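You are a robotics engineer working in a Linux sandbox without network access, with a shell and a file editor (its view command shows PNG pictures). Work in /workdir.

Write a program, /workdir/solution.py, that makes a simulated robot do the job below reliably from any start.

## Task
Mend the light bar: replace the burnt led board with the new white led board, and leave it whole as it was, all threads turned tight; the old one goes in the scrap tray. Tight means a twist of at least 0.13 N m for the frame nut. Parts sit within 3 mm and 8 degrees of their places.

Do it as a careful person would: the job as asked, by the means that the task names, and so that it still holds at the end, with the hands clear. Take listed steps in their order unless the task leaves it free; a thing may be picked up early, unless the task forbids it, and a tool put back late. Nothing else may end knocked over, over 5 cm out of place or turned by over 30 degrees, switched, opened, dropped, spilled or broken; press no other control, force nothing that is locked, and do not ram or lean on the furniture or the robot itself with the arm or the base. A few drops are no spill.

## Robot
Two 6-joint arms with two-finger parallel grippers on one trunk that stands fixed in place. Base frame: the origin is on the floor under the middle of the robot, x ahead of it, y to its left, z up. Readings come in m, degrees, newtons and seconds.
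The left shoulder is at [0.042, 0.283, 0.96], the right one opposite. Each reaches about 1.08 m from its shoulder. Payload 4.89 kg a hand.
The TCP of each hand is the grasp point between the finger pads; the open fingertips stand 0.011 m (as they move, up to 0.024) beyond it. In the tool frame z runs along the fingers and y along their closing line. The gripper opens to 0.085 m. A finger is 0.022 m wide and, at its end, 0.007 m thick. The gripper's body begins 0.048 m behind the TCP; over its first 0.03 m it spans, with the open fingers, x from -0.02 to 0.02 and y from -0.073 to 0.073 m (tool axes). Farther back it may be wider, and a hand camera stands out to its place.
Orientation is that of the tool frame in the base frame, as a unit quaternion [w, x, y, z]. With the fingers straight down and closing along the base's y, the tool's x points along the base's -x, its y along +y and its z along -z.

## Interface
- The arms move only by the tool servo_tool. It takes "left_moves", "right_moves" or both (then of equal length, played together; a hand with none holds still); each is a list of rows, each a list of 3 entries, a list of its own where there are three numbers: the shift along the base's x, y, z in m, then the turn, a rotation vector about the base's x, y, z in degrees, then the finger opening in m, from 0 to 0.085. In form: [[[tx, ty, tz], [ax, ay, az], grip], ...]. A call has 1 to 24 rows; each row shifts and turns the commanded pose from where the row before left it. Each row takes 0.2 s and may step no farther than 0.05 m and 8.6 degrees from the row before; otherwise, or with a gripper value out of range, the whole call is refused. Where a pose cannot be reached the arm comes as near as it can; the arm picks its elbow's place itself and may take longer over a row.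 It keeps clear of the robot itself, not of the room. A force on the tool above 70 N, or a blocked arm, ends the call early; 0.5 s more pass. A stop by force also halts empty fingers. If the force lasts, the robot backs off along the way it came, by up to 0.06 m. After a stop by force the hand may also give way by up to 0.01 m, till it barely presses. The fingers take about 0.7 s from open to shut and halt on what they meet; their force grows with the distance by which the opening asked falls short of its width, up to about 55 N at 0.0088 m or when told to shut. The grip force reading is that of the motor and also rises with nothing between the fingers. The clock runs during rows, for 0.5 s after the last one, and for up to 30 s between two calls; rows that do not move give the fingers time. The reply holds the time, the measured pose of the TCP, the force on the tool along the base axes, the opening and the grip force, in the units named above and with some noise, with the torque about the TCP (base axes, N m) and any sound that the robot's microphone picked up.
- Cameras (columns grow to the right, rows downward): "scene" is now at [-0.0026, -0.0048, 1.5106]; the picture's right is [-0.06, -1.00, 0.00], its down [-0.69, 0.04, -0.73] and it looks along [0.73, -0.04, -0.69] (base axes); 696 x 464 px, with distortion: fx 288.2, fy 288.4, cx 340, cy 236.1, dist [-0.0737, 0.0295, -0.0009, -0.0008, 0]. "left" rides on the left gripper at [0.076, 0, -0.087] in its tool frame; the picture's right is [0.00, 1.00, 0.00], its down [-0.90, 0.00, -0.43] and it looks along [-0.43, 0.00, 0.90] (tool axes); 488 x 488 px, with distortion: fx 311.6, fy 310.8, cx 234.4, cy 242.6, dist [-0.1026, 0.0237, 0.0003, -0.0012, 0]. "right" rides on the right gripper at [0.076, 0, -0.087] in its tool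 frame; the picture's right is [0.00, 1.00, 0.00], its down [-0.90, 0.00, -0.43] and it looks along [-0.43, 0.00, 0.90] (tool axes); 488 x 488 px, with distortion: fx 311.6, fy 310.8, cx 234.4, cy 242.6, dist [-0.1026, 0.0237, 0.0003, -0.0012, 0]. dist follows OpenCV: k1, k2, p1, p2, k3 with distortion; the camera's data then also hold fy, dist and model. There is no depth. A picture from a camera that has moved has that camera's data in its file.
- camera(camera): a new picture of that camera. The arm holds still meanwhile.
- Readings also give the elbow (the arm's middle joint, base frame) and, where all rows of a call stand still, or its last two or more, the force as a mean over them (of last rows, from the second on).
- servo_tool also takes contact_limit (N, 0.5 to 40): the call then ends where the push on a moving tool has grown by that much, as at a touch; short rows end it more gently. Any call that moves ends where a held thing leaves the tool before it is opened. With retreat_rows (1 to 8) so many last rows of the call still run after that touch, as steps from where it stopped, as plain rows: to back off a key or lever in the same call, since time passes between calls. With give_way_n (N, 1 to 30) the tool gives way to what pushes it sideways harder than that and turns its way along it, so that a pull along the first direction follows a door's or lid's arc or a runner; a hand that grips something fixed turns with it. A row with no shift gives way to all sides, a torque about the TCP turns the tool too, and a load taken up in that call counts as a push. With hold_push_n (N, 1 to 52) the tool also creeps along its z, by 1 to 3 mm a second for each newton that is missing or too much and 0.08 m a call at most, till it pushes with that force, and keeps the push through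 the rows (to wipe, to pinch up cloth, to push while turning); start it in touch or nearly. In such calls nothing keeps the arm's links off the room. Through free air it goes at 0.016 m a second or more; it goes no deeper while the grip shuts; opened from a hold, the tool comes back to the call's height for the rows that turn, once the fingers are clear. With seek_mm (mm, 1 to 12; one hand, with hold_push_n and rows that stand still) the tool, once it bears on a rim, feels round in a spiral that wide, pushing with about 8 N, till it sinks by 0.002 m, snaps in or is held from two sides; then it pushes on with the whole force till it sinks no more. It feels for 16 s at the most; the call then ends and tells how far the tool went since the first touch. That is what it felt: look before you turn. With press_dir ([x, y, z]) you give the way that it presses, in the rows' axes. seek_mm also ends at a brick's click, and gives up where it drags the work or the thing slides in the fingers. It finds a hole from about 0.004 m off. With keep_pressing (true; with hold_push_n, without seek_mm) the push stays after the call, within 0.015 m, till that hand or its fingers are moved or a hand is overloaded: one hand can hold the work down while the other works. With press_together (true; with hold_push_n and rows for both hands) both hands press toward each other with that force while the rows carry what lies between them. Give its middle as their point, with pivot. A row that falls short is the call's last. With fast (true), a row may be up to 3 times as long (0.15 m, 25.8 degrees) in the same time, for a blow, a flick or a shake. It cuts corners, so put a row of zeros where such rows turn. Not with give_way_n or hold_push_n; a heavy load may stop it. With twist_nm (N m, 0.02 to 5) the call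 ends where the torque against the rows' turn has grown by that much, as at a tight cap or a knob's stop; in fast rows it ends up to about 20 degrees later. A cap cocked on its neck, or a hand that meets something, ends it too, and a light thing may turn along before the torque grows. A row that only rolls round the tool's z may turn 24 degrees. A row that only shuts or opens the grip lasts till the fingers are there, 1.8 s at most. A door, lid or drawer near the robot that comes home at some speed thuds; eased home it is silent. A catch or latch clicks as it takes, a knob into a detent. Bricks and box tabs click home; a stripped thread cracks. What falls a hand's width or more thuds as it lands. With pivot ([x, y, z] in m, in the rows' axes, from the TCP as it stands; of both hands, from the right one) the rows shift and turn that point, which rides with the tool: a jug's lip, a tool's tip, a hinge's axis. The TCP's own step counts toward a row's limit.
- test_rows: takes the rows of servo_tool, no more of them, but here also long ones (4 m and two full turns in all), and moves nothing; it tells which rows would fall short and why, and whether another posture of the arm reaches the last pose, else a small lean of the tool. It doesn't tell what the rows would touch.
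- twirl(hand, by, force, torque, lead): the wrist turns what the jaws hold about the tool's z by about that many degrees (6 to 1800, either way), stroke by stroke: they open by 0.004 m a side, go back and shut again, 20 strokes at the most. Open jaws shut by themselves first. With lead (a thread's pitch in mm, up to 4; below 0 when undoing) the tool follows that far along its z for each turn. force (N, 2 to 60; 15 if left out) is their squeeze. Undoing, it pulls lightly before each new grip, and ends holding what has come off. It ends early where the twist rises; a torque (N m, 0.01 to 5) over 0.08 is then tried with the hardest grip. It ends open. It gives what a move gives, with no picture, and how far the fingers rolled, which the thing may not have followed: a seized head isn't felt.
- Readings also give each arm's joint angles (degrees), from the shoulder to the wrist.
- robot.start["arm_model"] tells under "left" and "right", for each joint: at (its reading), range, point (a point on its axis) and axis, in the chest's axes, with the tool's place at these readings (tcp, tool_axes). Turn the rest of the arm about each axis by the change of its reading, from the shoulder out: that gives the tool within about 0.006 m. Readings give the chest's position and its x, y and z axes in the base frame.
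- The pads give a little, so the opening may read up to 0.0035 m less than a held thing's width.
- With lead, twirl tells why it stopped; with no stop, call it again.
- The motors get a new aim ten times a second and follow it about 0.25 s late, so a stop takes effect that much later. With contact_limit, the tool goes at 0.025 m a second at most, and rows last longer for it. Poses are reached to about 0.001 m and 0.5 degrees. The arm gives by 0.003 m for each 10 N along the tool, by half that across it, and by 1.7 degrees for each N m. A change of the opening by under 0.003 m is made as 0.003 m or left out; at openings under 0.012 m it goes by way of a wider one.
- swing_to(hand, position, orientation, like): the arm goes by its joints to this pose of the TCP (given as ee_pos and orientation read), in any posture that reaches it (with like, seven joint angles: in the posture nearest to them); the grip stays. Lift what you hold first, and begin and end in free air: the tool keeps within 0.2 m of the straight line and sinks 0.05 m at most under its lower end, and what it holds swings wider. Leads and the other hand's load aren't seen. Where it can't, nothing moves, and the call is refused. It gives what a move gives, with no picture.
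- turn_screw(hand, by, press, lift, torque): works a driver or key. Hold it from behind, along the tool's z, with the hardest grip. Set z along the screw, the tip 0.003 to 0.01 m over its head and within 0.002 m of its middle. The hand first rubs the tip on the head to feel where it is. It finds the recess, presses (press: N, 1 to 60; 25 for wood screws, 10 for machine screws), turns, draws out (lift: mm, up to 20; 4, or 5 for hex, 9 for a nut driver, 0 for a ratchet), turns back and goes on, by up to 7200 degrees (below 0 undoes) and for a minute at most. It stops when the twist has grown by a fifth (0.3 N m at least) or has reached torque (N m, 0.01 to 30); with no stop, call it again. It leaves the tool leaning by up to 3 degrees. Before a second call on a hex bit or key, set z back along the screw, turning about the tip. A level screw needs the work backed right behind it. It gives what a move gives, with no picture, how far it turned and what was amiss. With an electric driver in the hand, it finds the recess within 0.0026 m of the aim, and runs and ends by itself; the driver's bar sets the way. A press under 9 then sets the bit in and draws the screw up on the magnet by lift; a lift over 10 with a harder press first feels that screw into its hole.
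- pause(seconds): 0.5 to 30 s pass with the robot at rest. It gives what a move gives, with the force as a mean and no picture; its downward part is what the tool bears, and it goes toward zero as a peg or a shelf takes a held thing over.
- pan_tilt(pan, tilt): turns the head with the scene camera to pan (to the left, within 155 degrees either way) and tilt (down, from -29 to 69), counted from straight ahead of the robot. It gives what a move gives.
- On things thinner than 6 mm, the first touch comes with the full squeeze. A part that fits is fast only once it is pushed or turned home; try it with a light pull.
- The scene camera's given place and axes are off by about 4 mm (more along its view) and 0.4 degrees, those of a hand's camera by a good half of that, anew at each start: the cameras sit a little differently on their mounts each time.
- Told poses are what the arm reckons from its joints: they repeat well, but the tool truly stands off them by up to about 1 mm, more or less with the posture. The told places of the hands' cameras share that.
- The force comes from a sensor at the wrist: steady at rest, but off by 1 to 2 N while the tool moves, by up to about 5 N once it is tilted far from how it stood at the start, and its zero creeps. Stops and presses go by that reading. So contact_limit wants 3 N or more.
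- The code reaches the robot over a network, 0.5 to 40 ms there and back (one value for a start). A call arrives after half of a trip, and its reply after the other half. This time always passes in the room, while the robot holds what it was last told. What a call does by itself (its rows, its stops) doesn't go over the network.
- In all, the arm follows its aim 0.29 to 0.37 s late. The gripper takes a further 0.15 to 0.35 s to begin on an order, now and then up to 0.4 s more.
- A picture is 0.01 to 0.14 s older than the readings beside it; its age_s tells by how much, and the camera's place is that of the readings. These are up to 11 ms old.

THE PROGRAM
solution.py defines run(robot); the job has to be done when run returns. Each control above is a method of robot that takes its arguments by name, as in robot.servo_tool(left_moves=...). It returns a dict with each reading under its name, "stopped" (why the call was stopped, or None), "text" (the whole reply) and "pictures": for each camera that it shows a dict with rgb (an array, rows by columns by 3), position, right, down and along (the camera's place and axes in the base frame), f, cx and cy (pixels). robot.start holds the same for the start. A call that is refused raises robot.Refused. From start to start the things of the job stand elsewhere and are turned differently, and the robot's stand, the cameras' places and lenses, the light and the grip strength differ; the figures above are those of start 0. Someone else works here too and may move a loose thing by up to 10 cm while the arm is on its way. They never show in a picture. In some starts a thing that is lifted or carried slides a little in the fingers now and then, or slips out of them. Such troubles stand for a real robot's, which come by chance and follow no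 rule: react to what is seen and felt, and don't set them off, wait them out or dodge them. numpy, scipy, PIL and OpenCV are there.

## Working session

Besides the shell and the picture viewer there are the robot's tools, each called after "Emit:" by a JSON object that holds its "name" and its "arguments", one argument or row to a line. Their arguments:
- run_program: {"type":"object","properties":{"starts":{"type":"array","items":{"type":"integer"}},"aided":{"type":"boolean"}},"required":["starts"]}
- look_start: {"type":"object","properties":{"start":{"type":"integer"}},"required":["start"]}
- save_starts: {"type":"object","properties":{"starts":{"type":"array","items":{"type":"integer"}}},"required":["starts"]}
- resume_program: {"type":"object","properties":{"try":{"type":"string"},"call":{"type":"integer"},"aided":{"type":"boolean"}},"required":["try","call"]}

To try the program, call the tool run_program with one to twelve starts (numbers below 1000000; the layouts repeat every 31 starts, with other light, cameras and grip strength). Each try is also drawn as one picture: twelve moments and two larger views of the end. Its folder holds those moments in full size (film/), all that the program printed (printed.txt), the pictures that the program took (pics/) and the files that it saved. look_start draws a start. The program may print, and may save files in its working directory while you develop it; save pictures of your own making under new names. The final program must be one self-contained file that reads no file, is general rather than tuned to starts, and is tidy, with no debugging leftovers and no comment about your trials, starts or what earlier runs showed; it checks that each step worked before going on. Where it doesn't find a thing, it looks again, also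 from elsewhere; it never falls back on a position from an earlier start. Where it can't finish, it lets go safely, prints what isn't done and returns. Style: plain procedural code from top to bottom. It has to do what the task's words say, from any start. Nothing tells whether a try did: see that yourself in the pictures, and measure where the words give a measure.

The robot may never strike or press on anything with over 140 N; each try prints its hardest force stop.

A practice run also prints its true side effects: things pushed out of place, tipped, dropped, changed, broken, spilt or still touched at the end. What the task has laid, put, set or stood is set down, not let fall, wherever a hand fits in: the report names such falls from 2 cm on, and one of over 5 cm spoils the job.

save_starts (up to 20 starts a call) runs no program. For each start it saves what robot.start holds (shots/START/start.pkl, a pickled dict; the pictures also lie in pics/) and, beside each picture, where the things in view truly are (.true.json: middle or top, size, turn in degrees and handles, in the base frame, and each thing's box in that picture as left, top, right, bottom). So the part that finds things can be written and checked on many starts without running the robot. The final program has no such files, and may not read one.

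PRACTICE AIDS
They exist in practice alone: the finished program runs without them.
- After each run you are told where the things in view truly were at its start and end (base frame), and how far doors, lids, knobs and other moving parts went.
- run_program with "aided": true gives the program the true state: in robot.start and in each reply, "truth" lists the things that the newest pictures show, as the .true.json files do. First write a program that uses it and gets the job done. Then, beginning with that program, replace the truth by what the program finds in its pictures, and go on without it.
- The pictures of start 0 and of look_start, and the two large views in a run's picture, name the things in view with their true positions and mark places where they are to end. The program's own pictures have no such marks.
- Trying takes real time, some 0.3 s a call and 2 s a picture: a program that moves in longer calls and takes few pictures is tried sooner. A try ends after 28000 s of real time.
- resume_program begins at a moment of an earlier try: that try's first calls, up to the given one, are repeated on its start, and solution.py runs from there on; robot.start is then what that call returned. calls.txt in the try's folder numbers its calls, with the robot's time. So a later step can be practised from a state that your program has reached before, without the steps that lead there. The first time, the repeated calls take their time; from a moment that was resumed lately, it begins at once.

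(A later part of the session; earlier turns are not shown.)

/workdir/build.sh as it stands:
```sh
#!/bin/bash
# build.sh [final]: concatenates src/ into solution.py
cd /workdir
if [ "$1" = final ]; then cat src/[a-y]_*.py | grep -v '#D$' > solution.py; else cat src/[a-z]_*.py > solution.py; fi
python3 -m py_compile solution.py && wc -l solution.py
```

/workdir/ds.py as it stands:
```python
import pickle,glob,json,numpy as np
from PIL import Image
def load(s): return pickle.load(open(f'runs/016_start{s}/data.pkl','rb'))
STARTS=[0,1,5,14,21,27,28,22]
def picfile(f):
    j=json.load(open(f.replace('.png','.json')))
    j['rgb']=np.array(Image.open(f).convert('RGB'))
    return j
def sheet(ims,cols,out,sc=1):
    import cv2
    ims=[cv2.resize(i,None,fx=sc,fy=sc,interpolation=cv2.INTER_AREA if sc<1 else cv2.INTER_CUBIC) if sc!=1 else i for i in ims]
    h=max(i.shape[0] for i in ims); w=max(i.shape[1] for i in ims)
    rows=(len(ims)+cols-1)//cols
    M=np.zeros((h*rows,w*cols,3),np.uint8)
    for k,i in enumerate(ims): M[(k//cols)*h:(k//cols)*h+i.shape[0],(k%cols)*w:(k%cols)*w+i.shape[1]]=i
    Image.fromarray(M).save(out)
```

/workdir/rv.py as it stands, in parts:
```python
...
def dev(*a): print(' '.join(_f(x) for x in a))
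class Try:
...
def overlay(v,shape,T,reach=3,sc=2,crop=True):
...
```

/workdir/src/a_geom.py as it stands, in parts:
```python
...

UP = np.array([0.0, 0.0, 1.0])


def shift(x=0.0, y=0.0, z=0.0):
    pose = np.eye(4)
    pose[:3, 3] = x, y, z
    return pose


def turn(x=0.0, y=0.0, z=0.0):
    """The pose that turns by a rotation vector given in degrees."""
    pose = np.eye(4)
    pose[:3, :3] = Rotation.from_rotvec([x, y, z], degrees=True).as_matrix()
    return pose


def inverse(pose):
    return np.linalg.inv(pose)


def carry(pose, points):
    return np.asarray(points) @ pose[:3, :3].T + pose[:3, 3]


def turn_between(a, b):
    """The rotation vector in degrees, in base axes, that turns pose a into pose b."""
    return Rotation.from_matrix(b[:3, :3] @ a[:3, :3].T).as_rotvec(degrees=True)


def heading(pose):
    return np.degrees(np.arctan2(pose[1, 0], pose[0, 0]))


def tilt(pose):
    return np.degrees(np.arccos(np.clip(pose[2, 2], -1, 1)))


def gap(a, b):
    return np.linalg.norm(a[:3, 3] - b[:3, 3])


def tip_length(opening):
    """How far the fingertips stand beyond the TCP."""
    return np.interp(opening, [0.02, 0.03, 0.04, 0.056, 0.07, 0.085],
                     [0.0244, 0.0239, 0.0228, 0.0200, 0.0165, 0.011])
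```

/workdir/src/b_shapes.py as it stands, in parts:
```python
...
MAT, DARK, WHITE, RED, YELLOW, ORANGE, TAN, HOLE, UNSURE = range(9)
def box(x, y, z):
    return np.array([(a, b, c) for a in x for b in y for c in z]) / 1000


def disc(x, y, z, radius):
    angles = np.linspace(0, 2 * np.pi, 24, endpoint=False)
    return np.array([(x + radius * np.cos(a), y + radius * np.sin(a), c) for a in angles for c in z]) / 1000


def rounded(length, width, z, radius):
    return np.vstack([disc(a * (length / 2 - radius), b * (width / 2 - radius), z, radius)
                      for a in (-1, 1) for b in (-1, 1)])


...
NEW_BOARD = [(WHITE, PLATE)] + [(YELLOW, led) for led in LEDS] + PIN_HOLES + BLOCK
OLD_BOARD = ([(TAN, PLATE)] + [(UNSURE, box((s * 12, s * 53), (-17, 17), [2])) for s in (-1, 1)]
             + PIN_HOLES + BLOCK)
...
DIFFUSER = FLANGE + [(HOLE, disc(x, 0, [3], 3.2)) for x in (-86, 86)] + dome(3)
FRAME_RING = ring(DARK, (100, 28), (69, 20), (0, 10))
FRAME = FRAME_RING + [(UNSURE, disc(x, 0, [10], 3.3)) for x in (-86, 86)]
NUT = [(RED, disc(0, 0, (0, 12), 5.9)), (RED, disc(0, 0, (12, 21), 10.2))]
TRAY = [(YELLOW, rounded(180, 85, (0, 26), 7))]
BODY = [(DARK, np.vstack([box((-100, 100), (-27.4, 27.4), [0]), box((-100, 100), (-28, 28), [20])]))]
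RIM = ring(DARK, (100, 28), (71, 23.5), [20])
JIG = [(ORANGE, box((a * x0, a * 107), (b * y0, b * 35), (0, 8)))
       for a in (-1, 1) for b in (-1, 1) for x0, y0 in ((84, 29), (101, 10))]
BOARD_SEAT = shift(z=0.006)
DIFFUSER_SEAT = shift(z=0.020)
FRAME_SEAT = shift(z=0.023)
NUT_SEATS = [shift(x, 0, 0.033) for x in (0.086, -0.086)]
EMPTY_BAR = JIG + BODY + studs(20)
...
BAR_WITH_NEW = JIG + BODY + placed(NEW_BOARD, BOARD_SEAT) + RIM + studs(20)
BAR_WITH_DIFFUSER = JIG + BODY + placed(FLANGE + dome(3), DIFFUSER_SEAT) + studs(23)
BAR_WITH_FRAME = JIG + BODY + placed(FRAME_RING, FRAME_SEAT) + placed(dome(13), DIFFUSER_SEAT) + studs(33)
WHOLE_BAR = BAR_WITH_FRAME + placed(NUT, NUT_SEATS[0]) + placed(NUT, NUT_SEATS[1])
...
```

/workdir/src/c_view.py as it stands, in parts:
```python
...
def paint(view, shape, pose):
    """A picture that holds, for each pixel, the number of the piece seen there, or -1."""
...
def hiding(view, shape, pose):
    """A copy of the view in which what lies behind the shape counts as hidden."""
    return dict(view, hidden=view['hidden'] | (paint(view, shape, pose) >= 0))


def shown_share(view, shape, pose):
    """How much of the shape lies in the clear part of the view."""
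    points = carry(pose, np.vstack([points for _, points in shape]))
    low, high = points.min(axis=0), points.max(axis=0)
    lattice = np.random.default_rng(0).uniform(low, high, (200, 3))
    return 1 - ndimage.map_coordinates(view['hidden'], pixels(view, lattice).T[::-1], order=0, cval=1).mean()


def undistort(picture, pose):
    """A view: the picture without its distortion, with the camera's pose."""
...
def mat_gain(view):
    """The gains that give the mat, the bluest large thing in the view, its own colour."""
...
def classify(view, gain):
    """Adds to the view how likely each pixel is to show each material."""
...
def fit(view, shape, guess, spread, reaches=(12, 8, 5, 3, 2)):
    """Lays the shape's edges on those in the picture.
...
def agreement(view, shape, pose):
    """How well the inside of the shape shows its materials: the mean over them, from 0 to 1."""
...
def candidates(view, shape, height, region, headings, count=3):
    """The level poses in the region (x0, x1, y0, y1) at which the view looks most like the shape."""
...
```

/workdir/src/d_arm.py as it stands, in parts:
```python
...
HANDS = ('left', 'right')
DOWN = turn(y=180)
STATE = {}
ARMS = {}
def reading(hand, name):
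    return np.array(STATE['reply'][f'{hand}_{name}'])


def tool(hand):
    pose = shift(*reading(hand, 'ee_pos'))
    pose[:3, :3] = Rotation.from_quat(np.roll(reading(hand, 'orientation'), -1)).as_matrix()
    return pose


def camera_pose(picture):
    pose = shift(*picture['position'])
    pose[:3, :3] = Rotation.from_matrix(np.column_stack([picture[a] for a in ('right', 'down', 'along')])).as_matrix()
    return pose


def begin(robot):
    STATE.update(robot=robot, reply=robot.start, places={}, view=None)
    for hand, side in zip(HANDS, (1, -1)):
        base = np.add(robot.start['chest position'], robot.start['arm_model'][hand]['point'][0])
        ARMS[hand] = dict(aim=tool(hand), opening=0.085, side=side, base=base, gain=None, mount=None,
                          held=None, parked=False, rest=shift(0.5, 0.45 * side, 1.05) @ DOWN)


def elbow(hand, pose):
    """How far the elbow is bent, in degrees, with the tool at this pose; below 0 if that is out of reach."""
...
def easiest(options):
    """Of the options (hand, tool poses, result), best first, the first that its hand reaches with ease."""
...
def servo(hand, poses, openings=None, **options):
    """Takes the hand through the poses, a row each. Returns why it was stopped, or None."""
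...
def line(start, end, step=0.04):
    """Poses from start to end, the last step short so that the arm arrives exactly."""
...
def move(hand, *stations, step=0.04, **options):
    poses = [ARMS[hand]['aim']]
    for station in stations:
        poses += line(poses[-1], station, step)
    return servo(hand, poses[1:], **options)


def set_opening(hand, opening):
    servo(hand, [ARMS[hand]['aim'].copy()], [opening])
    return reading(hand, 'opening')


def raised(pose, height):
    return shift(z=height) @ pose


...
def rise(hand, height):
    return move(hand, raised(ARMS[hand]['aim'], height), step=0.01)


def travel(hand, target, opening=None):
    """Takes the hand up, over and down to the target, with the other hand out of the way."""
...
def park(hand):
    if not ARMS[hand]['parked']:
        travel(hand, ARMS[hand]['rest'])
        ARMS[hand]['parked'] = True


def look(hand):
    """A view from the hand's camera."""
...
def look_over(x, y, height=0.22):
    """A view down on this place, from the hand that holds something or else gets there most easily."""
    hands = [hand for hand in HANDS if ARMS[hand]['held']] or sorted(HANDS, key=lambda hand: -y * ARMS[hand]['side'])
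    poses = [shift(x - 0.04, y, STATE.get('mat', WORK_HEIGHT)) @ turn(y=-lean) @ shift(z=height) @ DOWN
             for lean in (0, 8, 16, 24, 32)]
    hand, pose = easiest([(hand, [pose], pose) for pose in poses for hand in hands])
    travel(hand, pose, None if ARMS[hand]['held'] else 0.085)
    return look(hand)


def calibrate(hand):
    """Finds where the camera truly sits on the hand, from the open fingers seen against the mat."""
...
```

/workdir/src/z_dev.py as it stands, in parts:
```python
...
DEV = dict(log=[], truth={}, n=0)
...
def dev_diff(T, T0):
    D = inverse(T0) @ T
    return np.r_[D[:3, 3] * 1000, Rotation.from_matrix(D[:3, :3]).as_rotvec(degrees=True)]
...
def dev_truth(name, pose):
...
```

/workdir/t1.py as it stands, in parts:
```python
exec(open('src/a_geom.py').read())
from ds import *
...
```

View /workdir/o.png

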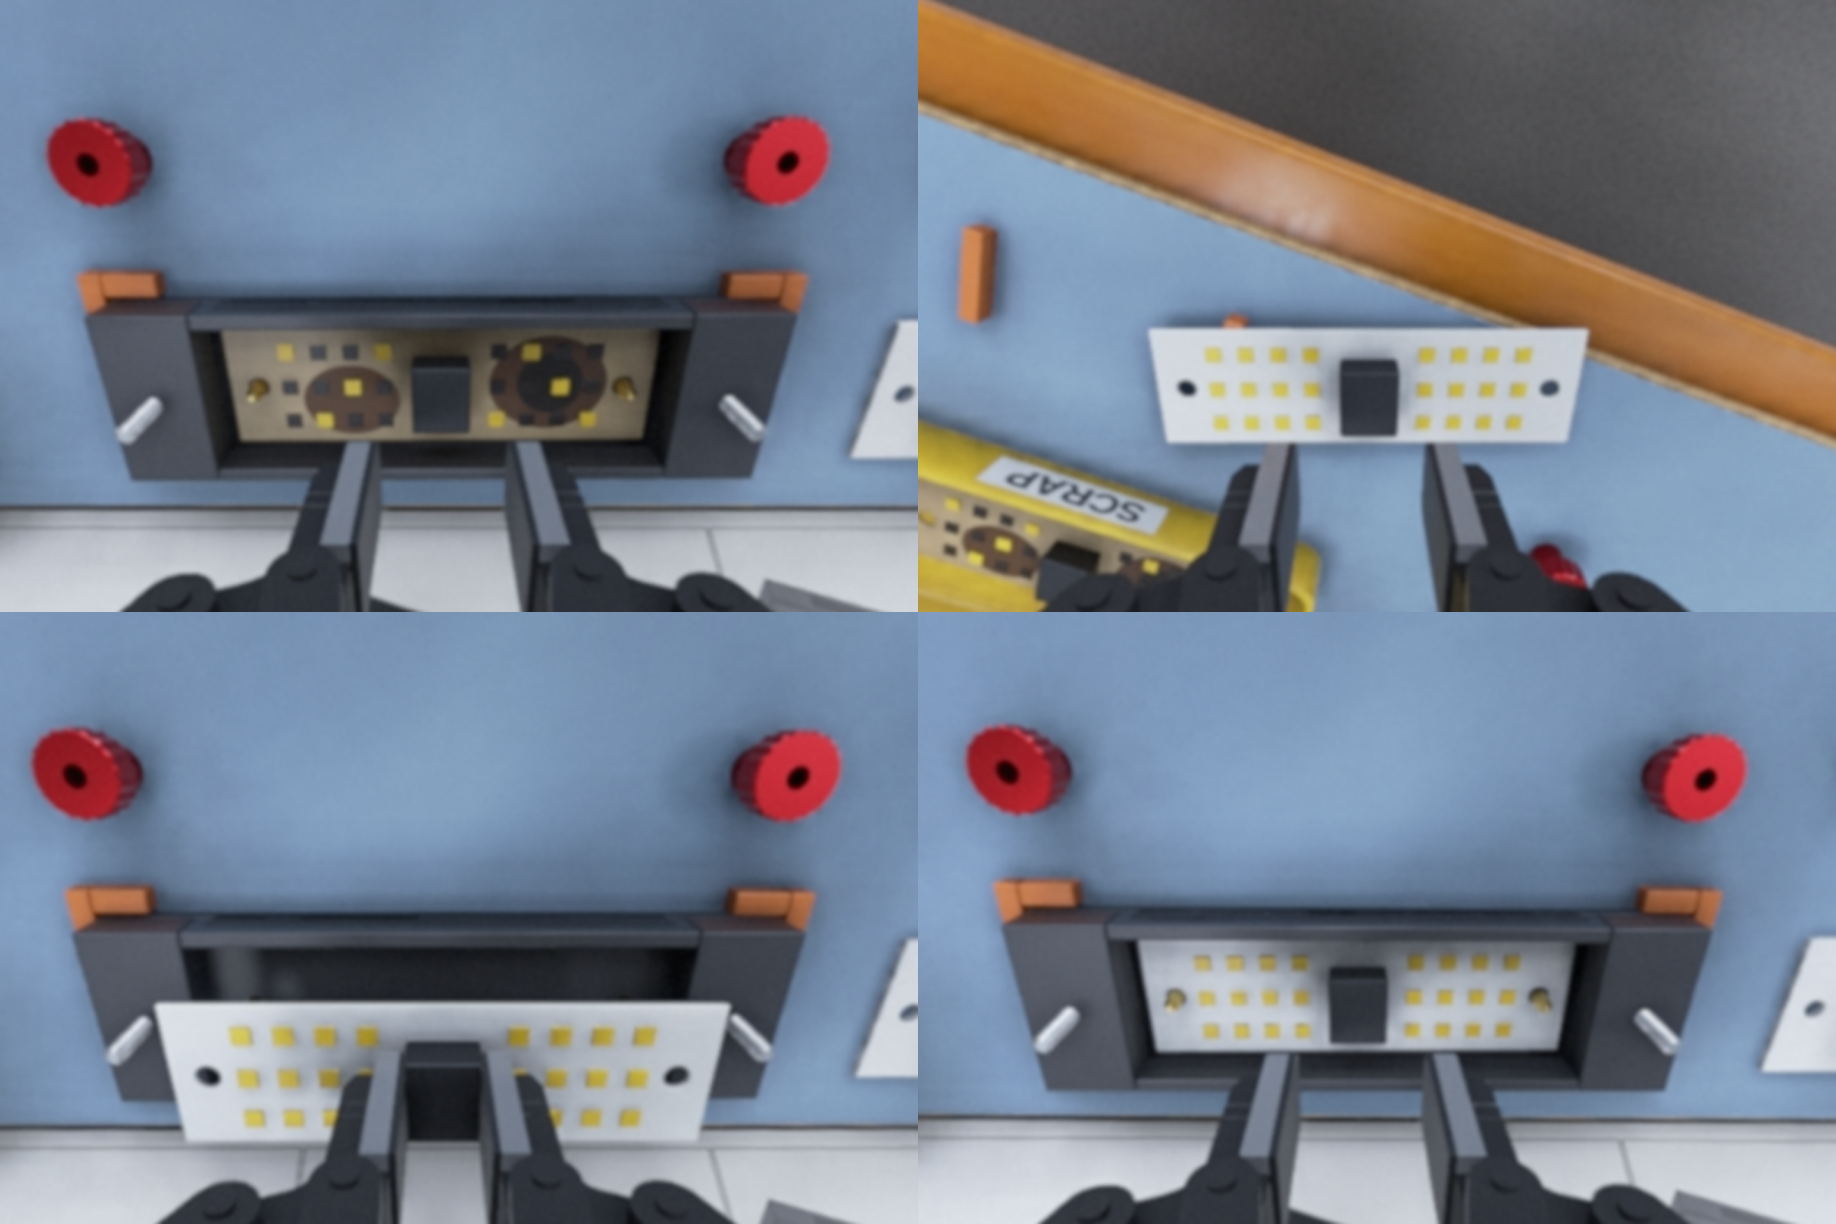

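View /workdir/runs/017_start1/film.png

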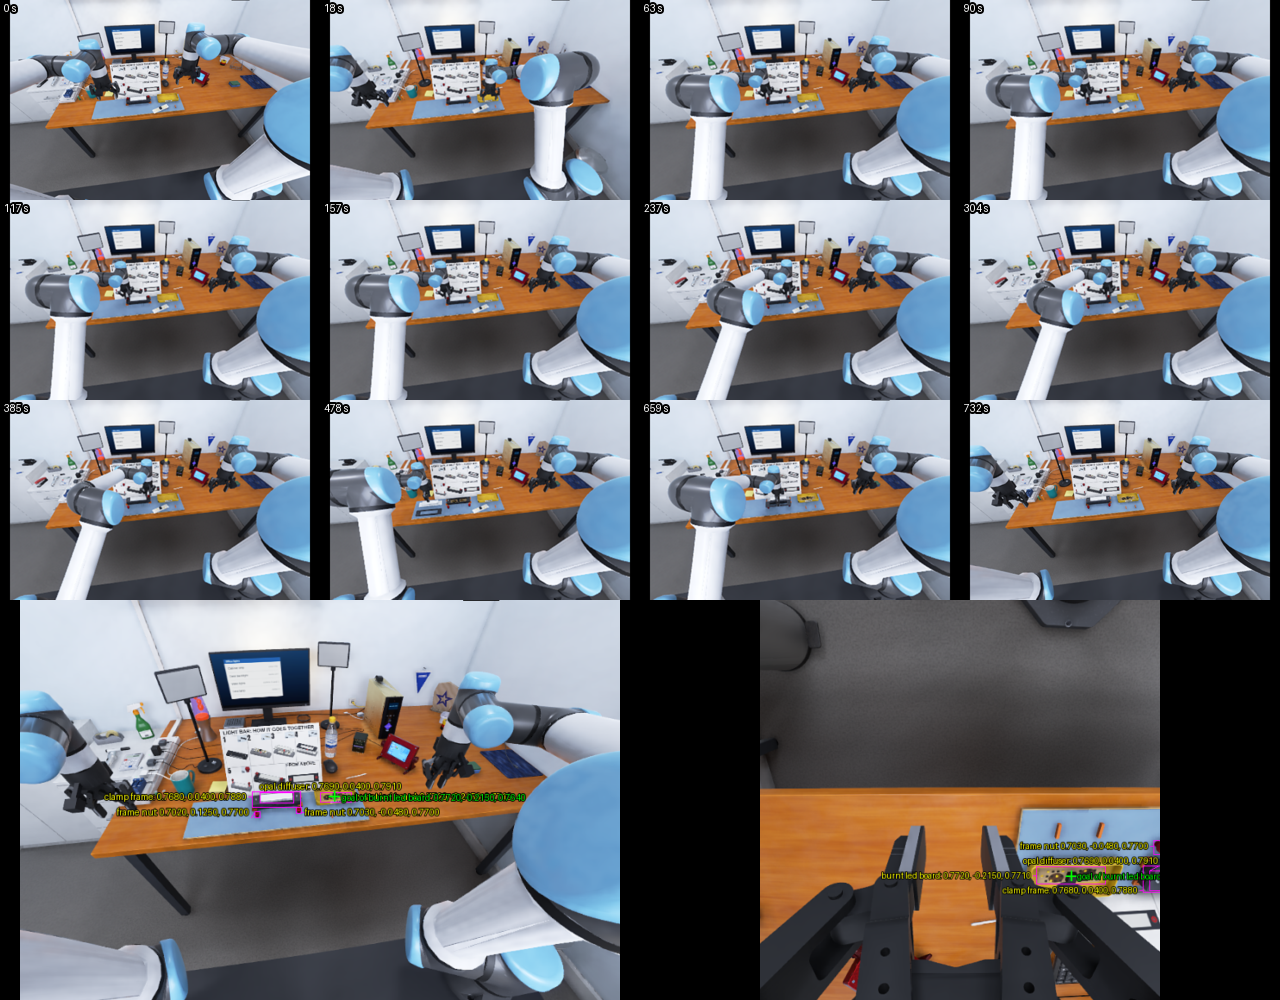

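```bash
cd /workdir && python3 - <<'E'
import re
p='src/b_shapes.py'; s=open(p).read()
s=s.replace("""FRAME = FRAME_RING + [(UNSURE, disc(x, 0, [10], 3.3)) for x in (-86, 86)]""",
"""FRAME = [(DARK, box((-100, 100), (-28, 28), (0, 10))), (UNSURE, box((-70, 70), (-21, 21), [10]))]""")
open(p,'w').write(s)
p='src/a_geom.py'; s=open(p).read()
s=s.replace("UP = np.array([0.0, 0.0, 1.0])\n\n\n","")
open(p,'w').write(s)
p='src/d_arm.py'; s=open(p).read()
s=s.replace('''    """A view down on this place, from the hand that holds something or else gets there most easily."""
    hands = [hand for hand in HANDS if ARMS[hand]['held']] or sorted(HANDS, key=lambda hand: -y * ARMS[hand]['side'])
''','''    """A view down on this place from the hand that gets there most easily. A hand that holds a part stays low."""
    for hand, arm in ARMS.items():
        if arm['held']:
            pose = shift(x - arm['aim'][0, 3], y - arm['aim'][1, 3]) @ arm['aim']
            if elbow(hand, pose) > 4:
                move(hand, pose, step=0.02)
            return hiding(look(hand), PARTS[arm['held']]['shape'], tool(hand) @ inverse(arm['grip']))
    hands = sorted(HANDS, key=lambda hand: -y * ARMS[hand]['side'])
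''').replace("travel(hand, pose, None if ARMS[hand]['held'] else 0.085)","travel(hand, pose, 0.085)")
open(p,'w').write(s)
E
cat > src/e_task.py <<'E'
# ---------------------------------------------------------------- finding things

WORK_HEIGHT = 0.76
CARRY_HEIGHT = 0.047

# width: between the pads; open, shut: the openings asked; hold: where the fingertips go on the part;
# across: the turn of the hand against the part; under, whole: the bar without and with it.
NUT_PART = dict(shape=NUT, width=0.0203, open=0.032, shut=0.014, hold=(0, 0, 0.0125), across=0)
BOARD_PART = dict(width=0.018, open=0.03, shut=0.0125, hold=(0, 0, 0.0045), across=-90,
                  seat=BOARD_SEAT, under=EMPTY_BAR)
PARTS = {
    'left nut': dict(NUT_PART, seat=NUT_SEATS[0]),
    'right nut': dict(NUT_PART, seat=NUT_SEATS[1]),
    'frame': dict(shape=FRAME, width=0.056, open=0.072, shut=0.051, hold=(0.012, 0, 0.0025), across=180,
                  seat=FRAME_SEAT, under=BAR_WITH_DIFFUSER, whole=BAR_WITH_FRAME),
    'diffuser': dict(shape=DIFFUSER, width=0.038, open=0.056, shut=0.033, hold=(0.012, 0, 0.006), across=180,
                     seat=DIFFUSER_SEAT, under=BAR_WITH_NEW, whole=BAR_WITH_DIFFUSER),
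    'burnt board': dict(BOARD_PART, shape=OLD_BOARD),
    'white board': dict(BOARD_PART, shape=NEW_BOARD, whole=BAR_WITH_NEW),
    'tray': dict(shape=TRAY),
}
NUTS = ('left nut', 'right nut')

APRON = [(MAT, box((-130, 130), (-50, 120), [0]))]
LEAFLET = [(UNSURE, np.vstack([box((-215, 215), [-62], [0]), box((-215, 215), [-215], [260])]))]
WIDE = (16, 12, 8, 5, 3, 2)


def level(pose, angle=None):
    return shift(*pose[:3, 3]) @ turn(z=heading(pose) if angle is None else angle)


def seat(name):
    return STATE['bar'] @ PARTS[name]['seat']


def bar_in(view, region):
    """The whole bar's pose in a hand's view, or None."""
    for guess in candidates(view, WHOLE_BAR[len(JIG):], WORK_HEIGHT, region, range(74, 107, 8)):
        pose, share = fit(view, WHOLE_BAR, guess, (8, 8, 15, 0.1, 0.1, 5), WIDE)
        dev('bar', share, pose)  #D
        if share > 0.55:
            return level(pose)
    return None


def find_bar():
    """Spots the bar from the head, or failing that sweeps the table, and finds it from a hand."""
    picture = STATE['robot'].camera(camera='scene')['pictures']['scene']
    view = undistort(picture, camera_pose(picture))
    table = [(UNSURE, box((600, 1050), (-450, 600), [1000 * WORK_HEIGHT]))]
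    classify(view, mat_gain(dict(view, hidden=paint(view, table, np.eye(4)) < 0)))
    spotted = candidates(view, APRON + WHOLE_BAR[len(JIG):], WORK_HEIGHT, (0.55, 1.1, -0.4, 0.5), (82, 90, 98))
    sweep = [(x, y) for x in (0.8, 0.65, 0.95) for y in (0.1, -0.15, 0.35)]
    for x, y in [pose[:2, 3] for pose in spotted] + sweep:
        pose = bar_in(look_over(x - 0.04, y), (x - 0.2, x + 0.12, y - 0.25, y + 0.25))
        if pose is not None:
            STATE.update(bar=pose, mat=pose[2, 3])
            return
    raise RuntimeError('the light bar was not found')


def measure_bar(view, shape, height_spread=0.7):
    """Follows the bar as it shifts in its holder. Tells whether it looks like the shape."""
    guess = raised(STATE['bar'], STATE['mat'] - STATE['bar'][2, 3])
    for spread, reaches in ((1.5, (6, 4, 3, 2)), (6, WIDE)):
        pose, share = fit(view, shape, guess, (spread, spread, height_spread, 0.1, 0.1, spread / 2), reaches)
        dev('measure bar', share, agreement(view, shape, pose), dev_truth('bar', pose))  #D
        if share > 0.55:
            STATE['bar'] = level(pose)
            return True
    return False


def sight(view, name, guess, spread=None):
    """The part's pose in the view, near the guess, or None. It is level unless a tilt fits clearly better."""
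    shape = PARTS[name]['shape']
    if 'board' in name and guess[2, 3] < STATE['bar'][2, 3] + 0.018:
        view = hiding(view, RIM, STATE['bar'])
    pose, share = fit(view, shape, guess, spread or (6, 6, 6, 8, 5, 5), WIDE)
    if spread is None:
        flat, flat_share = fit(view, shape, level(pose), (3, 3, 3, 0.1, 0.1, 2), WIDE[2:])
        if flat_share > share - 0.06:
            pose, share = level(flat), flat_share
    match, shown = agreement(view, shape, pose), shown_share(view, shape, pose)
    dev('sight', name, share, match, shown, dev_truth(name, pose))  #D
    return pose if share > 0.5 and match > 0.5 and shown > 0.3 else None


def spot(view, name):
    """The part's pose anywhere in the view, or None."""
    x, y = STATE['bar'][:2, 3]
    view = hiding(view, LEAFLET, STATE['bar'])
    for other in NUTS:
        if other != name:
            view = hiding(view, [(UNSURE, disc(0, 0, (0, 23), 13))], STATE['places'][other])
    headings = [0] if name in NUTS else range(0, 180, 8)
    for guess in candidates(view, PARTS[name]['shape'], STATE['mat'], (x - 0.24, x + 0.2, y - 0.55, y + 0.55), headings):
        pose = sight(view, name, guess)
        if pose is not None:
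            return pose
    return None


def search(name):
    """Looks for the part in the last view and then along the mat, nearest its last place first."""
    dev('search', name)  #D
    last = STATE['places'].get(name, STATE['bar'] @ shift(-0.25))
    pose = spot(STATE['view'], name)
    stations = [sorted((carry(STATE['bar'], [along, out, 0]) for along in alongs),
                       key=lambda place: np.linalg.norm(place - last[:3, 3]))
                for out, alongs in ((0.05, (-0.25, 0, 0.25)), (-0.01, (-0.38, -0.12, 0.12, 0.38)))]
    for place in stations[0] + stations[1]:
        if pose is None:
            pose = spot(look_over(*place[:2]), name)
    if pose is None:
        raise RuntimeError(f'the {name} was not found')
    STATE['places'][name] = pose
    return pose


def free_place(name, near):
    """A bare place on the mat where the part can be laid down."""
    if name in NUTS:
        room = box((-28, 28), (-22, 22), (0, 8))
        offers = [(along, out) for along in np.arange(-0.129, 0.3, 0.043) for out in (0.068, 0.11)]
    else:
        room = box((-105, 105), (-42, 42), (0, 8))
        offers = [(0.24, 0)] + [(along, 0.095) for along in (0.24, 0.12, 0, -0.12, -0.24)] + [(-0.24, 0)]
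    places = sorted((STATE['bar'] @ shift(along, out) for along, out in offers), key=lambda place: gap(place, near))
    view, scores = STATE['view'], []
    for place in places:
        if shown_share(view, [(MAT, room)], place) < 0.85:
            view = look_over(*place[:2, 3])
        scores.append(agreement(view, [(MAT, room)], place))
        dev('free', name, place, scores[-1])  #D
        if scores[-1] > 0.95:
            break
    if max(scores) < 0.8:
        raise RuntimeError(f'there is no room to lay the {name} down')
    return places[np.argmax(scores)]


# ---------------------------------------------------------------- handling parts

def grasp(name, lean):
    """The tool's pose in the part's frame, leaning about its closing line."""
    part = PARTS[name]
    return (shift(*part['hold']) @ shift(z=0.004 + 0.008 * abs(np.sin(np.radians(lean))))
            @ turn(z=part['across']) @ turn(y=-lean) @ DOWN @ shift(z=0.004 - tip_length(part['width'])))


def facing(hand, pose, more=0):
    """The upright pose at this place whose x points away from the hand's shoulder, turned by some more."""
    away = pose[:3, 3] - ARMS[hand]['base']
    return level(pose, np.degrees(np.arctan2(away[1], away[0])) + more)


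def choose_grasp(name, pose, goal):
    """The hand and grasp that serve at the part's pose and at its goal, and that pose, turned to suit."""
    options = []
    for hand in HANDS:
        if name in NUTS:
            ends = [facing(hand, place, more) for place in (pose, goal) for more in (-45, 45)]
            choices = [(lean, facing(hand, pose), ends) for lean in (0, 4, 7, 10, 13, 16)]
        else:
            choices = [(lean, pose @ turn(z=flip), [pose @ turn(z=flip), goal])
                       for lean in range(-25, 26, 5) for flip in (0, 180)]
        for lean, turned, places in choices:
            grip = grasp(name, lean)
            poses = [raised(place @ grip, height) for place in places for height in (0, 0.045)]
            slant = max(180 - tilt(each) for each in poses)
            cost = slant + np.linalg.norm(turn_between(poses[0], poses[-1])) / 20 + 3 * ARMS[hand]['parked']
            options.append((cost, (hand, poses, (grip, turned))))
    hand, (grip, turned) = easiest([option for _, option in sorted(options, key=lambda option: option[0])])
    dev('grasp', name, hand, 180 - tilt(grip), elbow(hand, turned @ grip), elbow(hand, goal @ grip))  #D
    return hand, grip, turned


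def holding(hand):
    name = ARMS[hand]['held']
    return name is not None and abs(reading(hand, 'opening') - PARTS[name]['width']) < 0.003


def in_hand(hand):
    """The pose of the part that the hand holds."""
    return tool(hand) @ inverse(ARMS[hand]['grip'])


def lowest(name, pose):
    return min(carry(pose, points)[:, 2].min() for _, points in PARTS[name]['shape'])


def over(pose):
    return raised(pose, STATE['mat'] + CARRY_HEIGHT - pose[2, 3])


def felt(hand, name):
    """The upright part of the force or torque on the resting hand, as a mean of some readings."""
    values = []
    for _ in range(4):
        STATE['reply'] = STATE['robot'].pause(seconds=0.5)
        values.append(reading(hand, name)[2])
    return np.mean(values)


def reach_for(name, goal, survey=None):
    """Brings an open hand round the part, and returns the hand.

    With survey, the same hand first measures the bar, which has that shape, from above the goal.
    """
    part, places = PARTS[name], STATE['places']
    surveyed = None
    for _ in range(8):
        hand, grip, pose = choose_grasp(name, places[name] if name in places else search(name), goal)
        if survey and surveyed != hand:
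            travel(hand, raised(goal @ grip, 0.035), part['open'])
            if not measure_bar(look(hand), survey):
                raise RuntimeError(f'the bar is not ready for the {name}')
            surveyed = hand
        travel(hand, raised(pose @ grip, 0.045), part['open'])
        seen = sight(look(hand), name, pose)
        if seen is None:
            search(name)
            continue
        places[name] = seen
        if gap(seen, pose) > 0.008 or np.linalg.norm(turn_between(seen, pose)) > 6:
            continue
        ARMS[hand]['grip'] = grip
        move(hand, raised(seen @ grip, 0.025))
        if not move(hand, seen @ grip, step=0.004, contact_limit=5):
            return hand
        if gap(tool(hand), seen @ grip) < 0.003:
            rise(hand, 0.0015)
            ARMS[hand]['grip'] = inverse(seen) @ ARMS[hand]['aim']
            return hand
        rise(hand, 0.03)
    raise RuntimeError(f'the fingers could not be brought round the {name}')


def lift(hand, name):
    """Shuts the fingers on the part and raises it to carrying height. Tells whether it is still held."""
    arm = ARMS[hand]
    arm['held'] = name
    set_opening(hand, PARTS[name]['shut'])
    if holding(hand):
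        height = STATE['mat'] + CARRY_HEIGHT - lowest(name, in_hand(hand))
        stopped = move(hand, raised(arm['aim'], max(height, 0.005)), step=0.004, contact_limit=8)
        if holding(hand) and not stopped:
            return True
        if holding(hand):
            move(hand, STATE['places'][name] @ arm['grip'], step=0.004, contact_limit=5)
    release(hand)
    return False


def release(hand):
    """Opens the fingers and draws the hand up."""
    arm = ARMS[hand]
    if not holding(hand): dev('LOST', arm['held'])  #D
    STATE['places'][arm['held']] = in_hand(hand)
    set_opening(hand, PARTS[arm['held']]['open'])
    arm['held'] = None
    rise(hand, 0.045)


def bring(hand, pose):
    """Carries the held part to this pose and sees how it sits in the fingers. Tells whether it is still held."""
    arm = ARMS[hand]
    name = arm['held']
    spread = {0: (2, 0.3, 2, 0.3, 3, 0.1), 180: (4, 0.3, 3, 0.3, 5, 0.3), -90: (0.3, 3, 3, 8, 0.3, 0.3)}
    for _ in range(3):
        move(hand, pose @ arm['grip'], step=0.02)
        if not holding(hand):
            return False
        believed = in_hand(hand)
        seen = sight(look(hand), name, believed, spread[PARTS[name]['across']])
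        if seen is None:
            break
        dev('   slid', dev_diff(seen, believed))  #D
        arm['grip'] = inverse(seen) @ tool(hand)
        STATE['view'] = hiding(STATE['view'], PARTS[name]['shape'], seen)
        if gap(seen, believed) < 0.002 and np.linalg.norm(turn_between(seen, believed)) < 3:
            break
    return holding(hand)


def lower(hand, pose, slow=0.012):
    """Lowers the held part, the last stretch slowly, until it bears. Returns how far it then is above the pose."""
    target = pose @ ARMS[hand]['grip']
    move(hand, raised(target, max(ARMS[hand]['aim'][2, 3] - target[2, 3], slow)))
    stopped = move(hand, raised(target, slow), step=0.005, contact_limit=3.5)
    for _ in range(1 if stopped else 2):
        move(hand, raised(target, -0.003), step=0.002, contact_limit=3.5)
        height = tool(hand)[2, 3] - target[2, 3]
        if height < 0.003:
            break
    dev('lowered', height * 1000, dev_diff(tool(hand), target))  #D
    return height


def lay_down(hand, place):
    """Sets the held part down at the place, or at another if that is taken. Tells whether it lies there."""
    name = ARMS[hand]['held']
    for _ in range(3):
        place = facing(hand, place) if name in NUTS else place
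        if not bring(hand, over(place)) or lower(hand, place) < 0.005:
            break
        move(hand, over(place) @ ARMS[hand]['grip'], step=0.01)
        place = free_place(name, place)
    release(hand)
    seen = sight(look(hand), name, place)
    if seen is None:
        seen = search(name)
    STATE['places'][name] = seen
    return gap(seen, place) < 0.01


# ---------------------------------------------------------------- the steps of the job

def lay_aside(name):
    """Takes the part off the bar and lays it on the mat."""
    STATE['places'].setdefault(name, seat(name))
    for _ in range(6):
        place = free_place(name, STATE['bar'] @ shift(0.3, 0.1))
        hand = reach_for(name, place)
        if lift(hand, name) and lay_down(hand, place):
            return
    raise RuntimeError(f'the {name} could not be laid aside')


def tray_floor():
    tray = STATE['places']['tray']
    return raised(level(tray, heading(tray) % 180), 0.004)


def scrap(name):
    """Takes the part out of the bar and lays it in the tray."""
    places = STATE['places']
    places.setdefault(name, seat(name))
    search('tray')
    for _ in range(6):
        hand = reach_for(name, tray_floor())
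        if not lift(hand, name):
            continue
        for _ in range(4):
            if not bring(hand, over(tray_floor())):
                break
            expected = places['tray']
            seen = sight(STATE['view'], 'tray', expected)
            places['tray'] = search('tray') if seen is None else seen
            if gap(places['tray'], expected) < 0.008 and lower(hand, tray_floor()) < 0.006:
                break
        release(hand)
        view = look(hand)
        tray, part = sight(view, 'tray', places['tray']), sight(view, name, tray_floor())
        places['tray'] = search('tray') if tray is None else tray
        places[name] = search(name) if part is None else part
        if gap(places[name], tray_floor()) < 0.02 and tilt(places[name]) < 8:
            return
    raise RuntimeError(f'the {name} could not be put in the tray')


def seated(name, pose):
    """Whether the part at this pose lies on its seat in the bar."""
    off = inverse(seat(name)) @ pose
    ends = carry(off, [(-0.07, 0, 0), (0.07, 0, 0)])
    dev('   seated?', name, ends[:, 1:].ravel() * 1000, off[0, 3] * 1000, tilt(off))  #D
    return np.abs(ends[:, 1:]).max() < 0.0035 and abs(off[0, 3]) < 0.003


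def put_on(name):
    """Takes the part up and seats it on the pins or studs of the bar."""
    part = PARTS[name]
    for _ in range(6):
        hand = reach_for(name, seat(name), part['under'])
        if not lift(hand, name):
            continue
        for x, y in ((0, 0), (0, 0), (0, 1), (0, -1), (1, 0), (-1, 0)):
            goal = seat(name) @ shift(x / 1000, y / 1000)
            if not bring(hand, over(goal)) or lower(hand, goal, 0.02) < 0.004:
                break
        else:
            lay_down(hand, free_place(name, STATE['places'][name]))
            continue
        release(hand)
        view = look(hand)
        seen = sight(view, name, seat(name))
        STATE['places'][name] = search(name) if seen is None else seen
        if seen is not None and measure_bar(view, part['whole']) and seated(name, seen):
            return
    raise RuntimeError(f'the {name} could not be seated')


def swing(hand, nut, angle, step=8.3):
    """Poses that take the hand round the nut's axis to this angle."""
    arm = ARMS[hand]
    now = heading(inverse(facing(hand, nut)) @ arm['aim'] @ inverse(arm['grip']))
    return [facing(hand, nut, each) @ arm['grip']
            for each in np.linspace(now, angle, int(abs(angle - now) / step) + 2)[1:]]


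def stroke(hand, nut, start, end, shut, step=8.3, **options):
    """Opens, swings round the nut's axis to the start angle, grips and turns to the end angle."""
    arm = ARMS[hand]
    back = [arm['aim'].copy()] + swing(hand, nut, start)
    forth = [facing(hand, nut, angle) @ arm['grip'] for angle in np.linspace(start, end, int(abs(end - start) / step) + 2)]
    return servo(hand, back + forth, [0.029] * len(back) + [shut] * len(forth), **options)


def comes_off(hand):
    """Tries the gripped nut with a light pull."""
    set_opening(hand, 0.029)
    idle = felt(hand, 'wrist_force')
    set_opening(hand, NUT_PART['shut'])
    rise(hand, 0.004)
    pull = idle - felt(hand, 'wrist_force')
    dev('pull', pull)  #D
    if pull > 0.6:
        rise(hand, -0.004)
    return pull <= 0.6


def unscrew(name):
    """Runs the nut off its stud and stands it on the mat."""
    place = free_place(name, seat(name))
    hand = reach_for(name, place)
    nut = STATE['places'][name]
    for count in range(48):
        stroke(hand, raised(nut, min(0.0002 * count, 0.004)), -45, 45, 0.011 if count < 2 else 0.015)
        if count >= 24 and count % 4 == 0 and comes_off(hand):
            break
    else:
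        raise RuntimeError(f'the {name} does not come off')
    STATE['places'][name] = raised(nut, 0.004)
    if not (lift(hand, name) and lay_down(hand, place)):
        lay_aside(name)


def screw_on(name):
    """Starts the nut on its stud, runs it down and tightens it."""
    for _ in range(6):
        hand = reach_for(name, seat(name))
        if not lift(hand, name):
            continue
        if not bring(hand, over(facing(hand, seat(name)))):
            release(hand)
            continue
        measure_bar(STATE['view'], BAR_WITH_FRAME)
        nut = raised(seat(name), 0.004)
        lower(hand, facing(hand, nut, 45), 0.004)
        nut = raised(nut, in_hand(hand)[2, 3] - nut[2, 3])
        servo(hand, swing(hand, raised(nut, -0.0005), -45))
        for count in range(1, 32):
            if stroke(hand, raised(nut, -min(0.0002 * count, 0.004)), 45, -45, 0.015, twist_nm=0.08):
                break
        dev('strokes', count)  #D
        nut = raised(nut, -0.004)
        for _ in range(3):
            stroke(hand, nut, 30, -30, 0.0125, step=2, twist_nm=0.22)
            twist = felt(hand, 'wrist_torque')
            set_opening(hand, 0.029)
            twist -= felt(hand, 'wrist_torque')
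            dev('twist', twist)  #D
            if twist > 0.19:
                break
        release(hand)
        seen = sight(look(hand), name, facing(hand, nut))
        STATE['places'][name] = search(name) if seen is None else seen
        dev('   nut off seat', dev_diff(STATE['places'][name], seat(name)))  #D
        if twist > 0.19 and gap(STATE['places'][name], seat(name)) < 0.003:
            return
    raise RuntimeError(f'the {name} could not be tightened')


def prepare():
    """Finds the bar and fits the hands' cameras."""
    for hand in HANDS:
        park(hand)
    find_bar()
    for hand in reversed(HANDS):
        calibrate(hand)
    if not measure_bar(look_over(*STATE['bar'][:2, 3], 0.12), WHOLE_BAR, 5):
        raise RuntimeError('the light bar could not be measured')
    STATE['mat'] = STATE['bar'][2, 3]
    STATE['places'].update({name: seat(name) for name in NUTS})


def let_go():
    """Sets down whatever is still held and takes both hands clear."""
    for hand, arm in ARMS.items():
        if holding(hand):
            move(hand, raised(arm['aim'], STATE['mat'] - 0.003 - lowest(arm['held'], in_hand(hand))),
                 step=0.003, contact_limit=3.5)
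        if arm['held']:
            release(hand)
        set_opening(hand, max(arm['opening'], 0.029))
    for hand in HANDS:
        park(hand)


STEPS = [(unscrew, 'left nut'), (unscrew, 'right nut'), (lay_aside, 'frame'), (lay_aside, 'diffuser'),
         (scrap, 'burnt board'), (put_on, 'white board'), (put_on, 'diffuser'), (put_on, 'frame'),
         (screw_on, 'left nut'), (screw_on, 'right nut')]


def run(robot):
    begin(robot)
    steps = list(STEPS)
    try:
        prepare()
        while steps:
            step, name = steps[0]
            dev('=====', step.__name__, name)  #D
            step(name)
            steps.pop(0)
        print('The light bar is mended.')
    except (RuntimeError, robot.Refused) as problem:
        print(f'Stopped because {problem}.')
        print('Not done:', ', '.join(f"{step.__name__.replace('_', ' ')} {name}" for step, name in steps))
    let_go()


E
./build.sh; cat > t10.py <<'E'
from rv import *
S=Try('runs/017_start1')
for n,name in ((20,'left nut'),(59,'left nut'),(107,'frame'),(120,'frame'),(126,'diffuser'),(143,'tray'),(146,'burnt board'),(159,'tray'),(159,'burnt board'),(162,'white board'),(180,'white board'),(205,'frame'),(224,'frame'),(283,'frame'),(286,'frame'),(318+3,'frame')):
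    v=S.view(n)
    key={'left nut':'frame nut','frame':'clamp frame','diffuser':'opal diffuser','tray':'scrap tray','burnt board':'burnt led board','white board':'white led board'}[name]
    t=sorted([t for t in DEV['truth'] if t['name']==key],key=lambda t:-t['centre'][1])[0]
    T=shift(*t['centre'][:2],t['foot_top_z'][0])@shift(.002,-.002,.001)@turn(z=t['yaw']+2)
    print(n,end=' '); sight(v,name,T)
for n in (114,212,215,220,242):
    v=S.view(n); x=S.shots[n]
    print(n,end=' '); T=x['tool']@inverse(x['grip']); r=sight(v,'frame',T,(4, 0.3, 3, 0.3, 5, 0.3)); print('     ',dev_diff(r,T) if r is not None else None)
E
python3 t10.py
```

```text
1114 solution.py
20 sight left nut 0.90 0.99 1.00 [0.7697 0.1256 0.7921 h-88.1 t0.0] err [-0.28 -0.40 -0.43] dyaw 1.9 tilt 0
59 sight left nut 0.95 0.99 1.00 [0.7017 0.1242 0.7593 h31.5 t0.0] err [-0.29 -0.83 -0.16] dyaw 1.5 tilt 0
107 sight frame 0.90 0.91 1.00 [0.7697 0.0394 0.7819 h-89.8 t0.0] err [-0.31 0.37 -1.08] dyaw 0.2 tilt 0
120 sight frame 0.86 0.86 1.00 [0.6739 0.2798 0.7591 h-90.5 t0.0] err [-0.09 -0.18 -0.86] dyaw -0.5 tilt 0
126 sight diffuser 0.95 0.98 1.00 [0.7692 0.0395 0.7790 h-89.9 t0.0] err [-0.79 0.49 -0.96] dyaw 0.1 tilt 0
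143 sight tray 0.86 0.95 1.00 [0.7723 -0.2165 0.7582 h-90.5 t4.3] err [1.18 -1.24 -1.79] dyaw -0.5 tilt 0
146 sight burnt board 0.93 0.85 0.95 [0.7696 0.0389 0.7654 h-89.5 t0.0] err [-0.39 -0.13 -1.07] dyaw 0.5 tilt 0
159 sight tray 0.72 0.66 0.93 [0.7722 -0.2157 0.7588 h-90.0 t0.0] err [0.16 -0.73 -1.20] dyaw 0.0 tilt 0
159 sight burnt board 0.90 0.92 0.97 [0.7726 -0.2151 0.7628 h-90.4 t3.9] err [1.08 -0.09 -1.73] dyaw -0.4 tilt 0
162 sight white board 0.98 0.93 0.84 [0.6590 -0.1345 0.7642 h-70.5 t4.5] err [0.05 0.00 -1.32] dyaw 0.5 tilt 4
180 sight white board 0.86 0.84 0.95 [0.7696 0.0382 0.7653 h-89.1 t0.0] err [-0.37 -0.81 -1.24] dyaw -0.1 tilt 0
205 sight frame 0.80 0.91 1.00 [0.6740 0.2800 0.7592 h-90.4 t0.0] err [0.01 -0.04 -0.82] dyaw -0.4 tilt 0
224 sight frame 0.95 0.90 1.00 [0.7697 0.0404 0.7820 h-89.9 t0.0] err [-0.31 0.44 -0.97] dyaw 0.1 tilt 0
283 sight frame 0.93 0.90 1.00 [0.7707 0.0405 0.7819 h-90.2 t0.0] err [-0.32 0.51 -1.08] dyaw -0.2 tilt 0
286 sight frame 0.93 0.91 1.00 [0.7707 0.0405 0.7818 h-90.1 t0.0] err [-0.31 0.52 -1.23] dyaw -0.1 tilt 0
321 sight frame 0.77 0.92 1.00 [0.7687 0.0401 0.7839 h-90.4 t1.6] err [0.69 -0.07 0.91] dyaw -0.4 tilt 0
114 sight frame 0.97 0.88 0.98 [0.6743 0.2788 0.8031 h90.1 t1.4] err [0.32 -0.11 0.11] dyaw 0.1 tilt 2
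      [-0.01  0.02 -2.49 -0.05  1.59  0.45]
212 sight frame 0.87 0.87 0.96 [0.6947 0.0389 0.8054 h90.3 t0.1] err [-0.32 -0.05 -0.58] dyaw 0.3 tilt 0
      [-0.63  0.05  0.22 -0.01  0.01 -0.13]
215 sight frame 0.90 0.95 0.96 [0.7700 0.0394 0.8052 h90.3 t0.4] err [0.04 -0.56 0.18] dyaw 0.3 tilt 0
      [-0.01 -0.01 -0.12  0.02  0.04  0.01]
220 sight frame 0.93 0.94 0.96 [0.7701 0.0400 0.7832 h90.2 t0.1] err [0.11 -0.03 0.20] dyaw 0.2 tilt 0
      [-0.03 -0.04 -0.11 -0.01 -0.13 -0.  ]
242 sight frame 0.93 0.92 0.98 [0.7710 0.0390 0.7956 h90.2 t0.4] err [-0.04 0.05 -0.36] dyaw 0.2 tilt 3
      [ 0.08 -0.   -0.26 -0.06 -0.13 -0.  ]
```

```bash
cd /workdir && cat > t11.py <<'E'
from rv import *
S=Try('runs/017_start1')
ims=[]
for n in (143,153,159):
    v=S.view(n)
    t=[t for t in DEV['truth'] if t['name']=='scrap tray'][0]
    T=shift(*t['centre'][:2],t['foot_top_z'][0]-.001)@turn(z=t['yaw'])
    ims.append(overlay(v,TRAY,T,sc=3 if n==143 else 2))
sheet(ims,2,'o.png',1)
E
python3 t11.py
```

```text
(no output)
```

View /workdir/o.png

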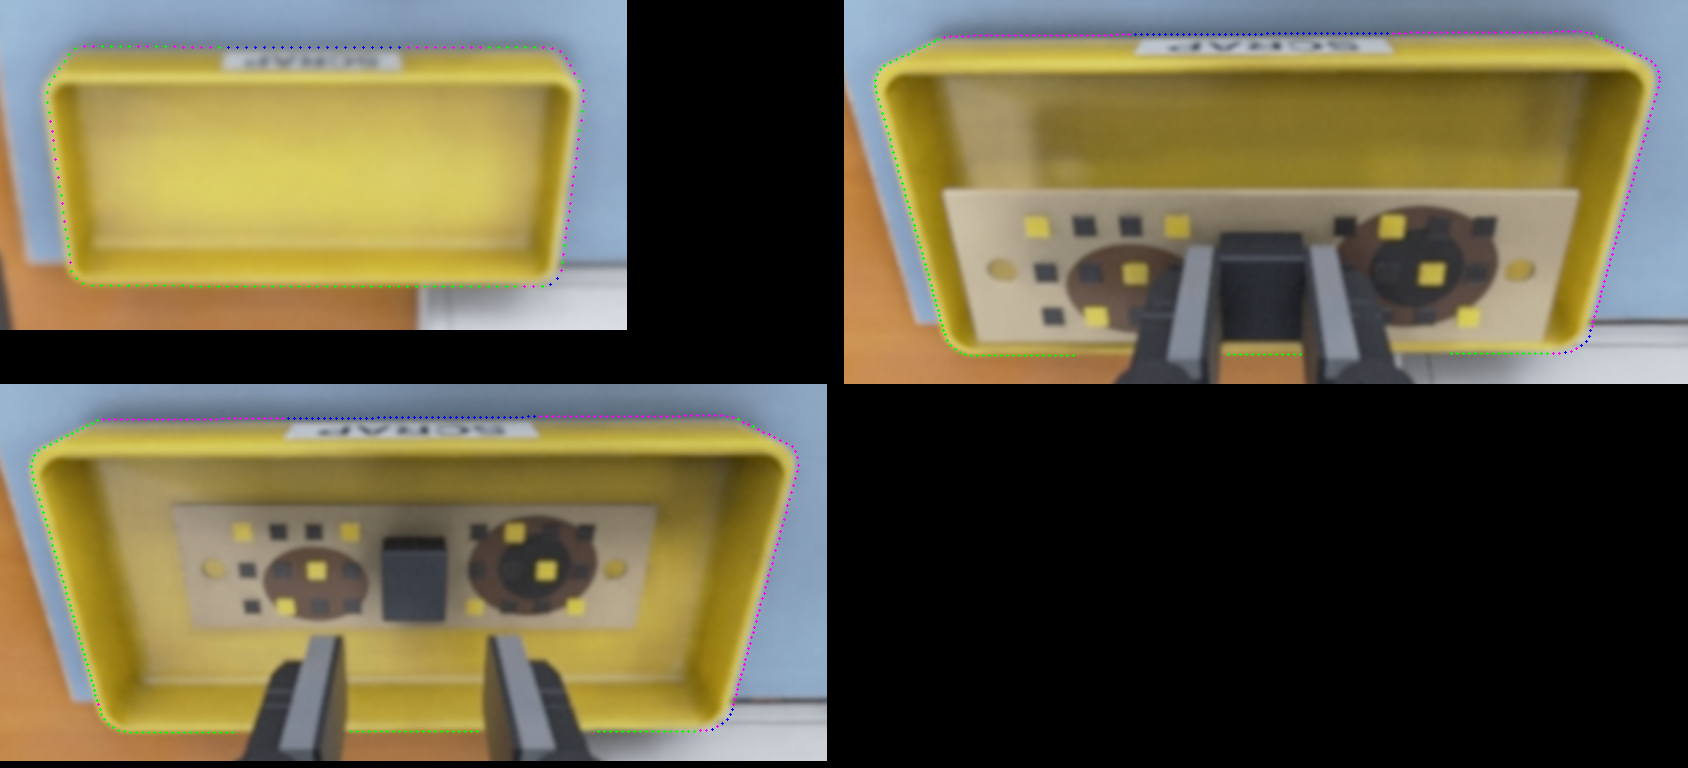

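```bash
cd /workdir && python3 - <<'E'
p='src/b_shapes.py'; s=open(p).read()
s=s.replace("TRAY = [(YELLOW, rounded(180, 85, (0, 26), 7))]","TRAY = [(YELLOW, np.vstack([rounded(176, 81, [0], 6), rounded(180, 85, (3, 26), 8)]))]")
open(p,'w').write(s)
p='src/e_task.py'; s=open(p).read()
s=s.replace("    return raised(level(tray, heading(tray) % 180), 0.004)","    return shift(*tray[:2, 3], STATE['mat'] + 0.004) @ turn(z=heading(tray) % 180)")
open(p,'w').write(s)
E
python3 t10.py | grep tray; ./build.sh
```

```text
143 sight tray 0.86 0.94 1.00 [0.7718 -0.2164 0.7590 h-89.9 t0.0] err [-0.24 -1.43 -0.98] dyaw 0.1 tilt 0
159 sight tray 0.83 0.66 0.93 [0.7720 -0.2157 0.7589 h-90.0 t0.0] err [-0.03 -0.70 -1.06] dyaw -0.0 tilt 0
1114 solution.py
```

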